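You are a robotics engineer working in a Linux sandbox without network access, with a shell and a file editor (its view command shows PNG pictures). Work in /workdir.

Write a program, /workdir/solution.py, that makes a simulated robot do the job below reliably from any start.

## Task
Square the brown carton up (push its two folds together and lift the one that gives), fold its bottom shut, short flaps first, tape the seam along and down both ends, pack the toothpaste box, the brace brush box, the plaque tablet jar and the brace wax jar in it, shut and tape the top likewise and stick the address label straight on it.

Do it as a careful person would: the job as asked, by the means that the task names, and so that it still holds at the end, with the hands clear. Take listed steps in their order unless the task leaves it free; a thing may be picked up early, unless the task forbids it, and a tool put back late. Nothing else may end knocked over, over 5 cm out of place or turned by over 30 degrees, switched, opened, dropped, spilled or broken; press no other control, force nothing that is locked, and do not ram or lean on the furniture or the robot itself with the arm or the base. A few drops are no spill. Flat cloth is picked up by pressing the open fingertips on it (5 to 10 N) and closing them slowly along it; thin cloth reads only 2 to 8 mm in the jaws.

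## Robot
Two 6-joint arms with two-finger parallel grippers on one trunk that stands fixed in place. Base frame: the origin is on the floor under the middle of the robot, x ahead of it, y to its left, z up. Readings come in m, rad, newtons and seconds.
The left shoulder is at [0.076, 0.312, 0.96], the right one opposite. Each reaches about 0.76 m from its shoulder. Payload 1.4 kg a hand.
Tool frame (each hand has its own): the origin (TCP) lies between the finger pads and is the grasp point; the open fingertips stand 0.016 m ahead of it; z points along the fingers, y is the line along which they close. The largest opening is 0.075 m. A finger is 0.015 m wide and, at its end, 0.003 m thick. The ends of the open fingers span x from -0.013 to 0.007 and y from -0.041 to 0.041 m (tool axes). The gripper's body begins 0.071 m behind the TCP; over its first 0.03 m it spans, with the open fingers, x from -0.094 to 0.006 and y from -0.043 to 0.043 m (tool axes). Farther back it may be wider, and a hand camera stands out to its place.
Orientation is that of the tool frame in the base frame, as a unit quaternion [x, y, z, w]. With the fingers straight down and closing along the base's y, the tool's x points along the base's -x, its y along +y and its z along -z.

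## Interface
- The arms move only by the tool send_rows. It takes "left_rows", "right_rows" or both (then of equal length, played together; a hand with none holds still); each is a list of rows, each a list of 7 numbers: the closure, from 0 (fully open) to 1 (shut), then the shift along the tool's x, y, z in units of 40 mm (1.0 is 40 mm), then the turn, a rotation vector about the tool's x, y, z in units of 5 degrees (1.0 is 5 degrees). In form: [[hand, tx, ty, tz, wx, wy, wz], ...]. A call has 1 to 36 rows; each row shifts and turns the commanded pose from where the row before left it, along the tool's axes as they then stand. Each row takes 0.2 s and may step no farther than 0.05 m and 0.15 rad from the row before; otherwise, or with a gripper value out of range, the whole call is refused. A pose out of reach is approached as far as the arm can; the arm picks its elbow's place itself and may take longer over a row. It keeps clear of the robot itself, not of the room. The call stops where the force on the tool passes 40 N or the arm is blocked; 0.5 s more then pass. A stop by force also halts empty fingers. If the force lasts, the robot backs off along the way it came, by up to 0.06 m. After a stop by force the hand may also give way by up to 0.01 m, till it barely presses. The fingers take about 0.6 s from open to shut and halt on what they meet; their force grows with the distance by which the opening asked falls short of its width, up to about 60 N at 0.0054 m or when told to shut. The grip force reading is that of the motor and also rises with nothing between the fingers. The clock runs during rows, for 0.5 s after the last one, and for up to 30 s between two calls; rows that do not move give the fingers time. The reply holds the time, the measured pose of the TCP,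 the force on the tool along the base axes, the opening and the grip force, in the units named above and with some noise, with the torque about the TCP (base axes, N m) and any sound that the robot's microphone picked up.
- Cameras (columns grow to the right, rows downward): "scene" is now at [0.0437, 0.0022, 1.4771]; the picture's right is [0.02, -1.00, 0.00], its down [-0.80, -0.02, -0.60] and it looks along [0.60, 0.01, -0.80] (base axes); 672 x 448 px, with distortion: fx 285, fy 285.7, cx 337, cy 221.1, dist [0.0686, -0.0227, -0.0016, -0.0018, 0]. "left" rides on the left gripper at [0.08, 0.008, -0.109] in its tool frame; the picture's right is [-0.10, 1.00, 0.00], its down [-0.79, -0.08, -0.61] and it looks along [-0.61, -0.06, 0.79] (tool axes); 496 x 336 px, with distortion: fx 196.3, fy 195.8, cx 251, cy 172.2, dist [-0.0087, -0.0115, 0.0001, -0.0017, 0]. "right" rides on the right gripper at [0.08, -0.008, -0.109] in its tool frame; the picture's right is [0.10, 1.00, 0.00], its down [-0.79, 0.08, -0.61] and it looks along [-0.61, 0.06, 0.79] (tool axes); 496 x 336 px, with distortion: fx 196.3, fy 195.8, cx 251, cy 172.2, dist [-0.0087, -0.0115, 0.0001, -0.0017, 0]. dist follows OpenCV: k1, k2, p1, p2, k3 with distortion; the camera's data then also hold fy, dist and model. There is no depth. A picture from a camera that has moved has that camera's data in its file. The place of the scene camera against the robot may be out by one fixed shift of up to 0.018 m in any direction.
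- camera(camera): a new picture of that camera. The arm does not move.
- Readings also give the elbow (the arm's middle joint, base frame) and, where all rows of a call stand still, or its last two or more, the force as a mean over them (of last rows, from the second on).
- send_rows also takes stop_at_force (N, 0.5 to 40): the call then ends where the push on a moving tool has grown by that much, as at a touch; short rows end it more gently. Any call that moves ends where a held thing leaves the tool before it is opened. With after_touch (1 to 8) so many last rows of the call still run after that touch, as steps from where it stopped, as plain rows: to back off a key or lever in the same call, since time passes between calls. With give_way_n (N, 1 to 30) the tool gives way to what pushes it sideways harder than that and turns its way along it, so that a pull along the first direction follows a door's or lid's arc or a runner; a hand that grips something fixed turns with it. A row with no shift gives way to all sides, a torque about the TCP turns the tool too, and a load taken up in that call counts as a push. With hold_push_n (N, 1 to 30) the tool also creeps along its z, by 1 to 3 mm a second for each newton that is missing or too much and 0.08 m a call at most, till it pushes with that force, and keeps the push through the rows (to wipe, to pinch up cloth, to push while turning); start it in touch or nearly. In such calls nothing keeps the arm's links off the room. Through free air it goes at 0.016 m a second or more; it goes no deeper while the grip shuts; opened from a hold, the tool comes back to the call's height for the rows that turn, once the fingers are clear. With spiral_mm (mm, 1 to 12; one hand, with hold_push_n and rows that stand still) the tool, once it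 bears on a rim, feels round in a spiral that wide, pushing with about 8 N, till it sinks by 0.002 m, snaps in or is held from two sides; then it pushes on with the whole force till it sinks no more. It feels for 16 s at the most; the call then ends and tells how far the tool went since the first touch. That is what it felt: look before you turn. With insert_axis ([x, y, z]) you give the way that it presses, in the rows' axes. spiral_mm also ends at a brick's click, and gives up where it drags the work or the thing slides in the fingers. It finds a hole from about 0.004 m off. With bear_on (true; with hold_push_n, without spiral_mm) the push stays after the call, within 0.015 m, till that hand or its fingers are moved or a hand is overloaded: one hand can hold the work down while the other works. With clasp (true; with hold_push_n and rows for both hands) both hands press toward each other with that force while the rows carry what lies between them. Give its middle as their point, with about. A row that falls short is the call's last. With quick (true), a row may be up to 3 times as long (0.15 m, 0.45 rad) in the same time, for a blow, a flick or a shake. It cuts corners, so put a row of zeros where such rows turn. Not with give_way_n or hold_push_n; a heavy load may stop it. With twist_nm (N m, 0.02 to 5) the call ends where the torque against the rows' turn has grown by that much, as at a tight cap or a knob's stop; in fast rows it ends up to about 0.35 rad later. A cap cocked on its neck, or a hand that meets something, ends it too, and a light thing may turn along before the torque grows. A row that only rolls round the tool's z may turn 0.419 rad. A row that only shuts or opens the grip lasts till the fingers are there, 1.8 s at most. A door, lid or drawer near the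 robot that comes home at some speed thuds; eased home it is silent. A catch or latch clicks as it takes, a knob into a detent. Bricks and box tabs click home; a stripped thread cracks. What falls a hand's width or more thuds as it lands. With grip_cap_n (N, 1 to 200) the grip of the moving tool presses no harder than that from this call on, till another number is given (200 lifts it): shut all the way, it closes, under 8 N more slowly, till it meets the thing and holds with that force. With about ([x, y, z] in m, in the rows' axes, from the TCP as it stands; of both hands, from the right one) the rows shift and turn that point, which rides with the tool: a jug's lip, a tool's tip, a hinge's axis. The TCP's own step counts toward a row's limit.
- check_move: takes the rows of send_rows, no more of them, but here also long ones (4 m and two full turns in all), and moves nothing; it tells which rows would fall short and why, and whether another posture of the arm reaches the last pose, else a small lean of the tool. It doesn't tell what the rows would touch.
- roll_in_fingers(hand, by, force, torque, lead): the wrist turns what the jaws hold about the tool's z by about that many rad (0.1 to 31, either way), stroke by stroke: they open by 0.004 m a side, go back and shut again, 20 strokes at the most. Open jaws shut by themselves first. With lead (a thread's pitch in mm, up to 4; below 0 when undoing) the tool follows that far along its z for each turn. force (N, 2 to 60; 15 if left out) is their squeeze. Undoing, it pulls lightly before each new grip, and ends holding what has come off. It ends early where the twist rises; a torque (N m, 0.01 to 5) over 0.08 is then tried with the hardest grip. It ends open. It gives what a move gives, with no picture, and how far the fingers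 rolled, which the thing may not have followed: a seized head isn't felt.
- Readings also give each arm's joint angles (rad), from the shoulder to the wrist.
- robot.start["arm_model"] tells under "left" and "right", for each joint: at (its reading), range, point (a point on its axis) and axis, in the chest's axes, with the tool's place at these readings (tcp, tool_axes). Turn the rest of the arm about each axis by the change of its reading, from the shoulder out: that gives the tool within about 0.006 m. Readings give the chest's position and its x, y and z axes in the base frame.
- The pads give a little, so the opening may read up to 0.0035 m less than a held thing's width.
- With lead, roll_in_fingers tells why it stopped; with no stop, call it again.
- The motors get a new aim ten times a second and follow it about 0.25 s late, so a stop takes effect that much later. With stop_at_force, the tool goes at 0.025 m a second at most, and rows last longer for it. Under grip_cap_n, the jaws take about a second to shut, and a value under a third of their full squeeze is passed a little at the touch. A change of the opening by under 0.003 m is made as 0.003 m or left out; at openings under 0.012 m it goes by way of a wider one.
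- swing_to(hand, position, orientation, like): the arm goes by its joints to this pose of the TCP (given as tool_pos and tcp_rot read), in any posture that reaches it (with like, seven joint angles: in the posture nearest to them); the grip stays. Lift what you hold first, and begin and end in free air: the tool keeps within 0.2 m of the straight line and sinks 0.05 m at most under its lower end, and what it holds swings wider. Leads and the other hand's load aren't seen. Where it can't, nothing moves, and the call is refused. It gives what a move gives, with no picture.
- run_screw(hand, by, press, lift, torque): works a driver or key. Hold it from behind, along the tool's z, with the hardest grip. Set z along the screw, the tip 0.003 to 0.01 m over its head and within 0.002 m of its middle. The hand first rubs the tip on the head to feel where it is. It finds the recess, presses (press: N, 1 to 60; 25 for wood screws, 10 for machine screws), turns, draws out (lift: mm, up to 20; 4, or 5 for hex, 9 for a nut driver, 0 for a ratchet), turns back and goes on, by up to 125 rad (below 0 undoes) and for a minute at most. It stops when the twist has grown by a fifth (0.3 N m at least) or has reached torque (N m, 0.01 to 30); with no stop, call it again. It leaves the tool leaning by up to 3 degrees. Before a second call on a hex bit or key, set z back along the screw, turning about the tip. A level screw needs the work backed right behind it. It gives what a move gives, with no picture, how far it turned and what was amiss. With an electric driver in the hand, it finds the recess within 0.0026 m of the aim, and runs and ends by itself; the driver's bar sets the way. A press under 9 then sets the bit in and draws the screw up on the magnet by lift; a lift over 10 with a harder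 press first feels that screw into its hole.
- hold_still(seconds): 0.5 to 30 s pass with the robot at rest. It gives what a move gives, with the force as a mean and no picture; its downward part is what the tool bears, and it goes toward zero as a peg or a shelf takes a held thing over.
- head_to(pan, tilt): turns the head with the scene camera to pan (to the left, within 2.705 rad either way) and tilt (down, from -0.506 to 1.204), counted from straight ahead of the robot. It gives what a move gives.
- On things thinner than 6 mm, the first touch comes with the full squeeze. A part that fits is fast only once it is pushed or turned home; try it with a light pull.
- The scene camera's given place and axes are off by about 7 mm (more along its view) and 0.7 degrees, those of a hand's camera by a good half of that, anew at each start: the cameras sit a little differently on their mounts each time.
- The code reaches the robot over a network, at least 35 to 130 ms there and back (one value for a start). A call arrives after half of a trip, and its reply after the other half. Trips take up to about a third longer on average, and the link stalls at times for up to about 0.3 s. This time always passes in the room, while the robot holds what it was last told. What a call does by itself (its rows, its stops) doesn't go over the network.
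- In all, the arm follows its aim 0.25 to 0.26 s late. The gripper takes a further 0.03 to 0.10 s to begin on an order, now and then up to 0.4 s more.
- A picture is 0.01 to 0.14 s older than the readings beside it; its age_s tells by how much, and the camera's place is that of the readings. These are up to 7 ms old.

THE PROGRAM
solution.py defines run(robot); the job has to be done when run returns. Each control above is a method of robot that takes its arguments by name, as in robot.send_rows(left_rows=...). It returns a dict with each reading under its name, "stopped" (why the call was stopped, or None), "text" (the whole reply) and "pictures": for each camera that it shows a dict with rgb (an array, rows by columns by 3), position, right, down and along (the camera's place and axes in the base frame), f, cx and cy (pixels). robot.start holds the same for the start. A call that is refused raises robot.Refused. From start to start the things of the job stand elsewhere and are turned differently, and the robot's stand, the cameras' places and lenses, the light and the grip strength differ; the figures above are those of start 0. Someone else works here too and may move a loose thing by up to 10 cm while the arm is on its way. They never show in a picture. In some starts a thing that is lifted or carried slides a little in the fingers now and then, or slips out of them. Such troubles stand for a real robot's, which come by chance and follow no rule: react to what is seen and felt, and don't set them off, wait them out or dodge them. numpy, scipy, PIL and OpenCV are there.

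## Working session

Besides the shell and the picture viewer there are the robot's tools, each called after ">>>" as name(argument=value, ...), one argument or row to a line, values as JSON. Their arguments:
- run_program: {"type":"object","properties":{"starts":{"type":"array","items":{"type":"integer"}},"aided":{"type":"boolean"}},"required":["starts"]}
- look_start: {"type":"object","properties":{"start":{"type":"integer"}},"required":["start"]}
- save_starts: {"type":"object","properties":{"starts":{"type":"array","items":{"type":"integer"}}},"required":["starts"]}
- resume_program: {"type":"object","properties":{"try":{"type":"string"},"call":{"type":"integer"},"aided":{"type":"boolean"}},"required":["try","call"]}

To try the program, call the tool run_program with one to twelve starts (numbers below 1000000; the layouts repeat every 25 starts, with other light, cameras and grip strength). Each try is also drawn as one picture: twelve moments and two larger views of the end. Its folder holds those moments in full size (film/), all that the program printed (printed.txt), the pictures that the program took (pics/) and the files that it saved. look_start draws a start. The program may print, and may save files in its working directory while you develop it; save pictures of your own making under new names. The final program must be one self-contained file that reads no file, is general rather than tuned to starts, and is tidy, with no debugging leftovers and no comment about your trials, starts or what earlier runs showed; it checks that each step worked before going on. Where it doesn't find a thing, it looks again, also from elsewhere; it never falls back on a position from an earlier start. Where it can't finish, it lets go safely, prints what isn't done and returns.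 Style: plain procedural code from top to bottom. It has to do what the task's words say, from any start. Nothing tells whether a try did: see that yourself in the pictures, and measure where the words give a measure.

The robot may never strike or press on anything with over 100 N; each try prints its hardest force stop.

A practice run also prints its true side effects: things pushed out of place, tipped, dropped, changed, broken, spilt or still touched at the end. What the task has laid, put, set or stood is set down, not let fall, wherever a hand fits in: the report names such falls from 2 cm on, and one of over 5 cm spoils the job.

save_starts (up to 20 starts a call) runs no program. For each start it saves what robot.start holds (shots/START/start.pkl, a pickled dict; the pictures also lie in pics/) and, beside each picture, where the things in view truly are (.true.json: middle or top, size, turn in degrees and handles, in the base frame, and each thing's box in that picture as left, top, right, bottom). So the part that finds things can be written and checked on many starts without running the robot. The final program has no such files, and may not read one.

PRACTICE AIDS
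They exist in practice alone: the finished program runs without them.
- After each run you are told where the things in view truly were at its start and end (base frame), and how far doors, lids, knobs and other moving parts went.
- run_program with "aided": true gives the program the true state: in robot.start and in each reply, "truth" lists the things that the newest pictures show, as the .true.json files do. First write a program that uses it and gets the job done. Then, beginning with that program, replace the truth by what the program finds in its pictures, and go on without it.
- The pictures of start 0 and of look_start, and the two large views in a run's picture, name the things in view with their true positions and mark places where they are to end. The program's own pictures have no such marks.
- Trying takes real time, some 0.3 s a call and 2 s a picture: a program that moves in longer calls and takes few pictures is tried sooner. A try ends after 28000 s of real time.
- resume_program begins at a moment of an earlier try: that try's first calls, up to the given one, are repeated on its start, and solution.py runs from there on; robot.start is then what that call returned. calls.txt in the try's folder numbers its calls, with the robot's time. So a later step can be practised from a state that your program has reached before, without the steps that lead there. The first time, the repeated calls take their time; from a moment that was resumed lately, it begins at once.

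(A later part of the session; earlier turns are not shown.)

View /workdir/tmp/m.png

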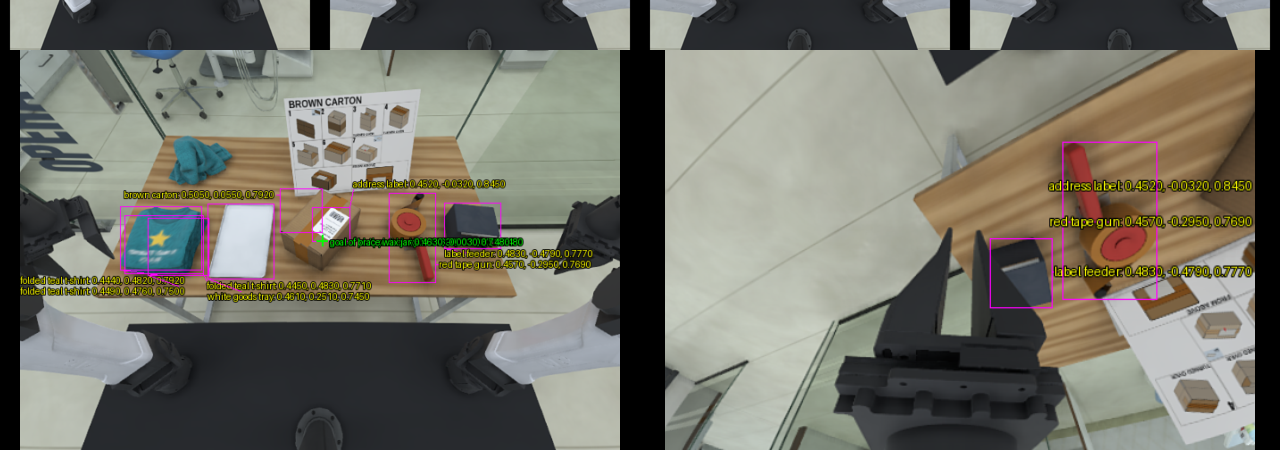

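```bash
cd /workdir && wc -l dev/core.py dev/job.py dev/dbg.py && cat dev/core.py
```

```text
  527 dev/core.py
  916 dev/job.py
   76 dev/dbg.py
 1519 total
"""Square up a flat carton, tape its bottom, pack it, tape its top and label it.

Poses are (position, rotation matrix) in a calibrated frame in which the table top is level.
The carton's own axes are v (across the seam), u (along the seam) and w (toward the flaps being worked).
"""
import re
from contextlib import suppress
from types import SimpleNamespace

import cv2
import numpy as np
from scipy.linalg import block_diag
from scipy.ndimage import gaussian_filter1d, maximum_filter1d, uniform_filter1d
from scipy.optimize import least_squares
from scipy.spatial.transform import Rotation

S = SimpleNamespace()
SIDES = ("left", "right")
TABLE = 0.74
JAWS = 0.075
TIP = 0.016


class Trouble(Exception):
    """A step did not work out."""


class Lost(Trouble):
    """Something that was between the fingers has left them."""


def require(condition, what):
    if not condition:
        raise Trouble(what)


# ---------------------------------------------------------------- geometry

def V(*values):
    return np.array(values, float)


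X, Y, Z = np.eye(3)
DOWN = np.diag([-1.0, 1.0, -1.0])


def size(v):
    return float(np.linalg.norm(v))


def unit(v):
    return np.asarray(v, float) / size(v)


def sin(degrees):
    return np.sin(np.radians(degrees))


def cos(degrees):
    return np.cos(np.radians(degrees))


def heading(v):
    return float(np.degrees(np.arctan2(v[1], v[0])))


def wrap(degrees, period=360):
    return (degrees + period / 2) % period - period / 2


def rot(axis, degrees):
    K = np.array([[0, -axis[2], axis[1]], [axis[2], 0, -axis[0]], [-axis[1], axis[0], 0]])
    return np.eye(3) + sin(degrees) * K + (1 - cos(degrees)) * K @ K


def rz(degrees):
    return rot(Z, degrees)


def turned(vector):
    return Rotation.from_rotvec(vector, degrees=True).as_matrix()


def turn_of(R):
    return Rotation.from_matrix(R).as_rotvec(degrees=True)


def lean(azimuth, tilt, roll=0):
    """Fingers down, then tilted to point toward the azimuth, then rolled about themselves."""
    return rz(azimuth) @ rot(Y, -tilt) @ DOWN @ rz(roll)


def on_table(p, height=0.0):
    return V(p[0], p[1], TABLE + height)


def between(a, b, share, pivot):
    """A pose part way from a to b, such that the tool's point pivot goes straight."""
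    R = a[1] @ turned(share * turn_of(a[1].T @ b[1]))
    return (1 - share) * (a[0] + a[1] @ pivot) + share * (b[0] + b[1] @ pivot) - R @ pivot, R


# ---------------------------------------------------------------- the arms' kinematics

LIMITS = np.array([[-148, 173], [-88, 118], [24, 175], [-88, 88], [2, 178], [-118, 118]])
STIFFNESS = np.radians([80, 80, 80, 10, 10, 10])
MIRROR = {"left": -1, "right": 1}
UPPER_ARM, FOREARM, ELBOW_KINK = 0.264, 0.2523, 13.76


def joints(side, p, R):
    """Joint angles in degrees that put the TCP at this pose."""
    s = MIRROR[side]
    wrist = p - 0.1663 * R[:, 2] - 0.044 * R[:, 0] - V(0.06, -0.3 * s, 0.96)
    azimuth = heading(wrist)
    ahead, normal = rz(azimuth).T[:2]
    pitch = wrap(heading([R[:, 2] @ ahead, -R[2, 2]]) - 65) + 65
    below = np.cross(normal, ahead * cos(pitch) - Z * sin(pitch))
    a, b = wrist @ ahead - 0.02 - 0.074 * cos(pitch), wrist[2] + 0.074 * sin(pitch)
    bend = np.degrees(np.arccos(np.clip((a * a + b * b - UPPER_ARM ** 2 - FOREARM ** 2) / (2 * UPPER_ARM * FOREARM), -1, 1)))
    shoulder = heading([b, a]) - heading([UPPER_ARM + FOREARM * cos(bend), FOREARM * sin(bend)])
    elbow = bend + ELBOW_KINK
    return V(s * azimuth, shoulder, elbow, pitch + 90 - shoulder - elbow,
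             90 - s * np.degrees(np.arcsin(np.clip(R[:, 2] @ normal, -1, 1))),
             s * heading([R[:, 0] @ below, R[:, 0] @ np.cross(R[:, 2], below)]))


def links(side, q):
    """TCP position, TCP rotation, and a point on and the direction of each joint's axis."""
    s = MIRROR[side]
    A1 = rz(s * q[0])
    A2 = A1 @ rot(Y, q[1])
    A3 = A2 @ rot(Y, q[2] - 90)
    A4 = A3 @ rot(Y, q[3])
    A5 = A4 @ rz(s * (90 - q[4]))
    R = A5 @ rot(X, s * q[5]) @ rot(Y, 90)
    points = np.cumsum([V(0.06, -0.3 * s, 0.96), A1 @ V(0.02, 0, 0), A2 @ V(0, 0, UPPER_ARM),
                        A3 @ V(0.245, 0, 0.06), A4 @ V(0.074, 0, 0), np.zeros(3)], axis=0)
    axes = np.array([s * Z, A1[:, 1], A1[:, 1], A1[:, 1], -s * A4[:, 2], s * A5[:, 0]])
    return points[-1] + R @ V(0.044, 0, 0.1663), R, points, axes


def bent(side, p, R, change):
    """The pose after the joints have turned by a further small change."""
    q = joints(side, p, R)
    (a, A), (b, B) = links(side, q)[:2], links(side, q + change)[:2]
    return p + b - a, B @ A.T @ R


# The calibration vector: shift and turn of the scene camera, then for each arm its joint offsets,
# the shift of its foot, and shift and turn of its camera. What is known of the thing in view follows.
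FIRST = {"left": 6, "right": 21}
DOUBT = np.r_[[0.009] * 3, [0.5] * 3, np.tile(np.r_[[0.25] * 3, [2.2] * 3, [0.006] * 3, [0.0035] * 3, [0.22] * 3], 2)]
N = len(DOUBT)


def true_pose(side, p, R, x=None):
    x = (S.x if x is None else x)[FIRST[side]:]
    p, R = bent(side, p, R, x[:6])
    return p + x[6:9], R


def motor_pose(side, p, R):
    x = S.x[FIRST[side]:]
    return bent(side, p - x[6:9], R, -x[:6])


def room(side, p, R):
    """Degrees left to the nearest joint limit, with nearness to the robot's trunk counted likewise."""
    p, R = motor_pose(side, p, R)
    q = joints(side, p, R)
    camera, forearm = p + R @ V(0.088, 0, -0.118), links(side, q)[2][3]
    trunk = min(max(camera[0] - 0.18, camera[2] - 0.88), max(forearm[0] - 0.21, forearm[2] - 0.92),
                max(forearm[0] - 0.17, forearm[2] - 0.96))
    return min((q - LIMITS[:, 0]).min(), (LIMITS[:, 1] - q).min(), 500 * trunk)


def reachable(side, p, R):
    """This pose, or else the one that keeps the working point's place and leans as little as the joints' limits need."""
    def misfit(q):
        a, A = links(side, q)[:2]
        return np.r_[2000 * (a - p + (A - R) @ S.pivot[side]), turn_of(R.T @ A)]

    q, (low, high) = joints(side, p, R), (LIMITS + [2, -2]).T
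    if (low <= q).all() and (q <= high).all():
        return p, R
    return links(side, least_squares(misfit, np.clip(q, low + 1, high - 1), bounds=(low, high), max_nfev=30).x)[:2]


def loaded(side, p, R, *loads):
    """The aim at which the soft arm stands at (p, R) while it exerts the (force, point) loads."""
    points, axes = links(side, joints(side, p, R))[2:]
    torque = sum(np.cross(axes, point - points) @ force for force, point in loads)
    return bent(side, p, R, torque / STIFFNESS)


def at(side, point, R, force=None, gap=None):
    """A way point with the fingertips at a point, pushing with a force, and the jaws this far apart."""
    p = point - R[:, 2] * TIP
    if force is not None:
        p, R = loaded(side, p, R, (V(*force), point))
    return p, R, gap


# ---------------------------------------------------------------- moving

REST = {side: (V(0.24, -0.46 * s, 1.0), rz(-35 * s) @ DOWN) for side, s in MIRROR.items()}


def read_pose(side):
    return V(*S.reply[side + "_tool_pos"]), Rotation.from_quat(S.reply[side + "_tcp_rot"]).as_matrix()


def pose(side):
    return true_pose(side, *read_pose(side))


def aim(side):
    return true_pose(side, *S.aim[side])


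def tips(side):
    p, R = pose(side)
    return p + R[:, 2] * TIP


def opening(side):
    return S.reply[side + "_gripper_width"]


def play(paths, **options):
    """Send equally long paths of (position, rotation, gap) for one or both hands."""
    for first in range(0, max(map(len, paths.values())), 36):
        rows, ends = {}, {}
        for side, path in paths.items():
            p, R = S.aim[side]
            rows[side + "_rows"] = []
            for q, Q, gap in path[first:first + 36]:
                q, Q = reachable(side, *motor_pose(side, q, Q))
                row = [1 - gap / JAWS, *(R.T @ (q - p) / 0.04), *(turn_of(R.T @ Q) / 5)]
                rows[side + "_rows"].append([float(value) for value in row])
                p, R = q, Q
            ends[side] = (p, R), gap
        try:
            S.reply = S.robot.send_rows(**rows, **options)
        except S.robot.Refused as reason:
            raise Trouble(f"a move was refused ({reason})")
        short = S.reply["stopped"] or ("out of reach" in S.reply["text"] and "out of reach")
        for side, (end, gap) in ends.items():
            S.aim[side], S.gap[side] = read_pose(side) if short else end, gap
        S.heard += re.findall(r"\b(rip|snap)\b", S.reply["text"])
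        if short:
            raise (Lost if "left the tool" in short else Trouble)(f"a move was cut short ({short})")


def travel(ways, leg, wait, options):
    """Lead the hands through their way points together; leg says how one way point leads to the next."""
    ways = {side: way if isinstance(way, list) else [way] for side, way in ways.items() if way is not None}
    now = {side: (*aim(side), S.gap[side]) for side in ways}
    paths = {side: [] for side in ways}
    for i in range(max(map(len, ways.values()))):
        legs = {}
        for side, way in ways.items():
            goal = (*way[min(i, len(way) - 1)], None)
            goal = tuple(old if new is None else new for old, new in zip(now[side], goal))
            legs[side], now[side] = leg(side, now[side], goal), goal
        count = max(int(steps) + 1 for steps, _ in legs.values())
        for side, (_, place) in legs.items():
            paths[side] += [(*place(k / count), now[side][2]) for k in range(1, count + 1)]
    play({side: path + path[-1:] * wait for side, path in paths.items()}, **options)


def go(left=None, right=None, step=0.04, turn=7.0, wait=0, **options):
    """Straight lines of each hand's working point, by at most step metres and turn degrees a row."""
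    def leg(side, a, b):
        pivot = S.pivot[side]
        shift = max(size(b[0] + b[1] @ pivot - a[0] - a[1] @ pivot), size(b[0] - a[0]))
        return max(shift / step, size(turn_of(a[1].T @ b[1])) / turn), lambda f: between(a, b, f, pivot)
    travel({"left": left, "right": right}, leg, wait, options)


def swing(left=None, right=None, wait=0, **options):
    """Straight lines in joint space, for long ways through free air."""
    def leg(side, a, b):
        q, r = joints(side, *a[:2]), joints(side, *b[:2])
        way = [links(side, q + f * (r - q))[:2] for f in np.linspace(0, 1, 9)]
        steps = max(max(size(n[0] - m[0]) / 0.043, size(turn_of(m[1].T @ n[1])) / 7.5) for m, n in zip(way, way[1:]))
        return 8 * steps, lambda f: b[:2] if f == 1 else links(side, q + f * (r - q))[:2]
    travel({"left": left, "right": right}, leg, wait, options)


def grip(side, gap, cap=200, wait=3):
    """Move the jaws alone. A thing that brushes both of them on the way does not end this."""
    goal = {side: (*aim(side), gap)}
    for _ in range(3):
        with suppress(Lost):
            return go(**goal, wait=wait, grip_cap_n=cap)


def rest(*sides):
    """Straight up out of the work, then out of the scene camera's view."""
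    ways = {}
    for side in sides or SIDES:
        p, R = aim(side)
        if size(p - REST[side][0]) > 0.02:
            high = [V(p[0], p[1], z) for z in np.arange(p[2], 0.985, 0.02) if room(side, V(p[0], p[1], z), R) > 0]
            ways[side] = [(high[-1] if high else p, R), REST[side]]
    if ways:
        swing(**ways)


# ---------------------------------------------------------------- seeing

def camera_pose(name, picture, x):
    p, R = V(*picture["position"]), np.array([picture["right"], picture["down"], picture["along"]], float).T
    if name == "scene":
        return p + x[:3], turned(x[3:6]) @ R
    offset, mount = S.mount[name]
    R = R @ mount.T
    p, R = true_pose(name, p - R @ offset, R, x)
    x = x[FIRST[name]:]
    return p + R @ (offset + x[9:12]), R @ turned(x[12:15]) @ mount


def develop(name, picture):
    """The undistorted picture with its camera's calibrated pose. Its log colours make shading additive."""
    K = np.array([[picture["f"], 0, picture["cx"]], [0, picture["fy"], picture["cy"]], [0, 0, 1]])
    rgb = cv2.undistort(np.ascontiguousarray(picture["rgb"]), K, np.array(picture["dist"], float))
    p, R = camera_pose(name, picture, S.x)
    return SimpleNamespace(name=name, picture=picture, rgb=rgb, log=np.log(rgb.astype(np.float32) + 8), K=K, p=p, R=R)


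def look(name):
    return develop(name, S.robot.camera(camera=name)["pictures"][name])


def pixels(view, points, camera=None):
    p, R = camera or (view.p, view.R)
    q = (points - p) @ R @ view.K.T
    return q[..., :2] / np.maximum(q[..., 2:], 1e-3)


def on_plane(view, uv, z):
    """Where the rays through these pixels meet the level plane at z."""
    rays = np.insert(np.asarray(uv, float), 2, 1, axis=-1) @ np.linalg.inv(view.K).T @ view.R.T
    return view.p + rays * (z - view.p[2]) / np.minimum(rays[..., 2:], -1e-3)


def hidden(eye, points, quads):
    origin, a, b = quads[:, 0], quads[:, 1] - quads[:, 0], quads[:, 3] - quads[:, 0]
    normal, rays = np.cross(a, b), points - eye
    t = ((origin - eye) * normal).sum(1) / (rays @ normal.T + 1e-12)
    hit = eye + t[..., None] * rays[:, None] - origin
    s, r = (hit * a).sum(2) / (a * a).sum(1), (hit * b).sum(2) / (b * b).sum(1)
    before = (t > 0) & ((1 - t) * np.linalg.norm(rays, axis=1)[:, None] > 0.004)
    return (before & (abs(s - 0.5) < 0.52) & (abs(r - 0.5) < 0.52)).any(1)


def outline(view, shape, z, spacing):
    """Samples on the visible edges: a function giving their pixels for any z, and their normals."""
    def camera(z):
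        return view.p + z[:3], turned(z[3:6]) @ view.R

    def edges(z):
        quads = shape(z[6:])
        return quads.reshape(-1, 3), np.roll(quads, -1, 1).reshape(-1, 3)

    def place(z, ahead=0.0):
        a, b = edges(z)
        return pixels(view, a[i] + (f + ahead) * (b - a)[i], camera(z))

    (a, b), (eye, R) = edges(z), camera(z)
    counts = np.linalg.norm(a - b, axis=1) * view.K[0, 0] / np.linalg.norm((a + b) / 2 - eye, axis=1) / spacing
    counts = np.clip(counts, 1, 40).astype(int)
    i, f = np.repeat(np.arange(len(a)), counts), np.concatenate([(np.arange(k) + 0.5) / k for k in counts])[:, None]
    points, uv = a[i] + f * (b - a)[i], place(z)
    keep = ~hidden(eye, points, shape(z[6:])) & ((points - eye) @ R[:, 2] > 0.03)
    keep &= (uv > 2).all(1) & (uv < V(*view.log.shape[1::-1]) - 3).all(1)
    i, f, uv = i[keep], f[keep], uv[keep]
    keep = ~np.triu(np.linalg.norm(uv[:, None] - uv, axis=2) < 0.6 * spacing, 1).any(0)
    i, f = i[keep], f[keep]
    along = place(z, 0.01) - place(z)
    return place, along[:, ::-1] * [1, -1] / np.linalg.norm(along, axis=1)[:, None]


def edge_strength(view, uv, normal, reach, brown):
    """Edge strength at each half pixel along each sample's normal, and where a gripper hides it."""
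    across, along = np.arange(-reach - 6, reach + 6.1, 0.5), np.arange(-4, 5)
    grid = uv[:, None, None] + across[:, None, None] * normal[:, None, None] + along[:, None] * (normal[:, ::-1] * [1, -1])[:, None, None]
    colour = cv2.remap(view.log, grid.reshape(len(uv), -1, 2).astype(np.float32), None, cv2.INTER_LINEAR, borderValue=(2, 2, 2))
    colour = colour.reshape(len(uv), len(across), len(along), 3).mean(2)
    light, warmth = colour.mean(2), colour[..., 0] - colour[..., 2]
    both = np.stack([light, 2 * warmth], 2)
    steps = 2 * (gaussian_filter1d(both, 2, 1, order=1) - gaussian_filter1d(both, 5, 1, order=1))
    lines = 3.5 * gaussian_filter1d(both, 2.2, 1, order=2)
    e = np.sqrt((steps ** 2 + lines ** 2).sum(2))
    e = e / (e + 1.5 * uniform_filter1d(np.minimum(e, 0.03), 41, 1) + 0.004)
    e = e ** 3 * (e >= maximum_filter1d(e, 7, 1))
    dark = maximum_filter1d((warmth < 0.2) & (light < 4.4), 11, 1) & brown
    if brown:
        e = np.where(dark, 0.012, e * maximum_filter1d((warmth > 0.25) & (warmth < 1.0), 15, 1))
    return e[:, 12:-12], dark[:, 12:-12]


def fit(view, shape, mean, covariance, brown=True):
    """Match a shape's edges to a picture.

    The unknowns z are a shift and a turn of the camera followed by the shape's parameters. Many guesses
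    drawn from their prior climb to the nearest edges together and the best one is refined.
    """
    root, n = np.linalg.cholesky(covariance), len(mean)
    y, random = np.zeros(n), np.random.default_rng(0)
    for spread, blurs in ((1, (10, 7, 5, 3.5, 2.5, 2, 2)), (0.25, (5, 3.5, 2.5, 2, 1.5)), (0.05, (2, 1.5, 1.5))):
        z = mean + root @ y
        place, normal = outline(view, shape, z, 3.5 if view.name == "scene" else 6)
        if len(normal) < 15:
            return SimpleNamespace(z=mean, covariance=covariance, score=0, share=0, count=0)
        uv = place(z)
        J = np.stack([((place(z + 0.05 * column) - uv) * normal).sum(1) / 0.05 for column in root.T], 1)
        JJ = (J[:, :, None] * J[:, None]).reshape(len(J), -1)
        reach = int(min(2.5 * spread * np.median(np.linalg.norm(J, axis=1)) + 6, 60))
        strength, dark = edge_strength(view, uv, normal, reach, brown)
        offsets, rows = np.arange(strength.shape[1]) / 2 - reach, np.arange(len(uv))
        count = int(300 * spread)
        guesses = spread * random.normal(size=(count, n)) * random.uniform(0.2, 1.2, (count, 1))
        for blur in blurs:
            mass, moment = (2.5 * blur * gaussian_filter1d(t, blur, 1, mode="constant") for t in (strength, strength * offsets))
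            for _ in range(3):
                k = np.clip(np.rint(2 * (guesses @ J.T + reach)).astype(int), 0, len(offsets) - 1)
                near = mass[rows, k]
                weight = 1.2 * near / (near + 0.1) / blur ** 2
                information = (weight @ JJ).reshape(-1, n, n) + np.eye(n)
                pull = (weight * moment[rows, k] / (near + 1e-9)) @ J - y
                guesses = np.linalg.solve(information, pull[..., None])[..., 0]
        scores = 0.3 * np.log(1 + near / 0.1).sum(1) - ((guesses + y) ** 2).sum(1) / 2
        best = np.argmax(scores)
        y = y + guesses[best]
    seen = ~dark[rows, k[best]]
    hits = int((near[best] > 0.12)[seen].sum())
    return SimpleNamespace(z=mean + root @ y, covariance=root @ np.linalg.solve(information[best], root.T),
                           score=scores[best], share=hits / max(seen.sum(), 1), count=hits)


def follow(doubt):
    """Begin to estimate a new thing whose parameters are zero within these doubts."""
    S.x = np.r_[S.x[:N], np.zeros(len(doubt))]
    S.P = block_diag(S.P[:N, :N], np.diag(np.square(doubt)))


def sight(view, shape, brown=True):
    """Fit the followed thing in a view. The result's x and P are what the estimate would become (a Kalman step)."""
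    view.p, view.R = camera_pose(view.name, view.picture, S.x)
    H = block_diag(np.zeros((6, N)), np.eye(len(S.x) - N))
    for k in range(N):
        p, R = camera_pose(view.name, view.picture, S.x + 0.1 * DOUBT[k] * (np.arange(len(S.x)) == k))
        H[:6, k] = np.r_[p - view.p, turn_of(R @ view.R.T)] / (0.1 * DOUBT[k])
    noise = np.r_[[0.001] * 3, [0.05] * 3] if view.name == "scene" else np.r_[[0.0015] * 3, [0.25] * 3]
    prior = H @ S.P @ H.T + np.diag(np.r_[noise, np.full(len(S.x) - N, 1e-5)] ** 2)
    mean = np.r_[np.zeros(6), S.x[N:]]
    result = fit(view, shape, mean, prior, brown)
    gain = np.linalg.solve(prior, H @ S.P).T
    result.x, result.P = S.x + gain @ (result.z - mean), S.P - gain @ (prior - result.covariance) @ gain.T
    return result


def believe(result):
    S.x, S.P = result.x, (result.P + result.P.T) / 2


def begin(robot):
    S.robot, S.reply, S.heard, S.taped = robot, robot.start, [], False
    S.x, S.P = np.zeros(N), np.diag(DOUBT ** 2)
    S.aim = {side: read_pose(side) for side in SIDES}
    S.gap = {side: JAWS for side in SIDES}
    S.pivot = {side: TIP * Z for side in SIDES}
    S.mount, S.tint = {}, {}
    for side in SIDES:
        (p, R), picture = S.aim[side], robot.start["pictures"][side]
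        axes = Rotation.from_matrix(np.array([picture["right"], picture["down"], picture["along"]], float).T).as_matrix()
        S.mount[side] = R.T @ (V(*picture["position"]) - p), R.T @ axes


# ---------------------------------------------------------------- the carton's shape

WIDTH, LENGTH, BOARD = 0.14, 0.2, 0.0035
HINGE = (0.0505, 0.0467)
FLAP = (0.0705, 0.072)


def panels(skew, upper, lower):
    """Middle planes of walls and flaps in the carton's axes. upper: angles of the far, left, near and right flap."""
    a, b = WIDTH / 2 * V(sin(skew), cos(skew), 0), LENGTH / 2 * Y
    corners, quads = [a - b, a + b, b - a, -a - b], []
    for i in range(4):
        edge = unit(corners[(i + 1) % 4] - corners[i])
        inward, half = V(-edge[1], edge[0], 0), HINGE[i % 2] * Z
        p, q = corners[i] - inward * BOARD / 2, corners[(i + 1) % 4] - inward * BOARD / 2
        quads.append([p - half, q - half, q + half, p + half])
        p, q = p + 0.002 * edge, q - 0.002 * edge
        for sign, angle in ((1, upper[i]), (-1, lower)):
            flap = FLAP[i % 2] * (sign * Z * cos(angle) + inward * sin(angle))
            quads.append([p + sign * half, q + sign * half, q + sign * half + flap, p + sign * half + flap])
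    return np.array(quads)


def changed(box, t):
    """The carton with its place, yaw, skew and flap angles changed by t."""
    return SimpleNamespace(c=box.c + V(t[0], t[1], 0), yaw=box.yaw + t[2], skew=box.skew + t[3],
                           upper=box.upper + t[4:8], lower=box.lower, lying=box.lying)


def carton_quads(box):
    """box.c is the middle of the face that it rests on."""
    quads = panels(box.skew, box.upper, box.lower)
    if box.lying:
        quads = (quads - quads[6].mean(0)) @ rot(Y, -90).T + Z * BOARD / 2
    else:
        quads = quads + Z * (HINGE[0] + (BOARD / 2 if box.lower else FLAP[0]))
    return quads @ rz(box.yaw).T + box.c


def carton(c, yaw, skew, upper=(0, 0, 0, 0), lower=0, lying=False):
    return SimpleNamespace(c=on_table(c), yaw=yaw, skew=skew, upper=V(*upper), lower=lower, lying=lying)


def shape_of(box):
    return lambda t: carton_quads(changed(box, t))
```

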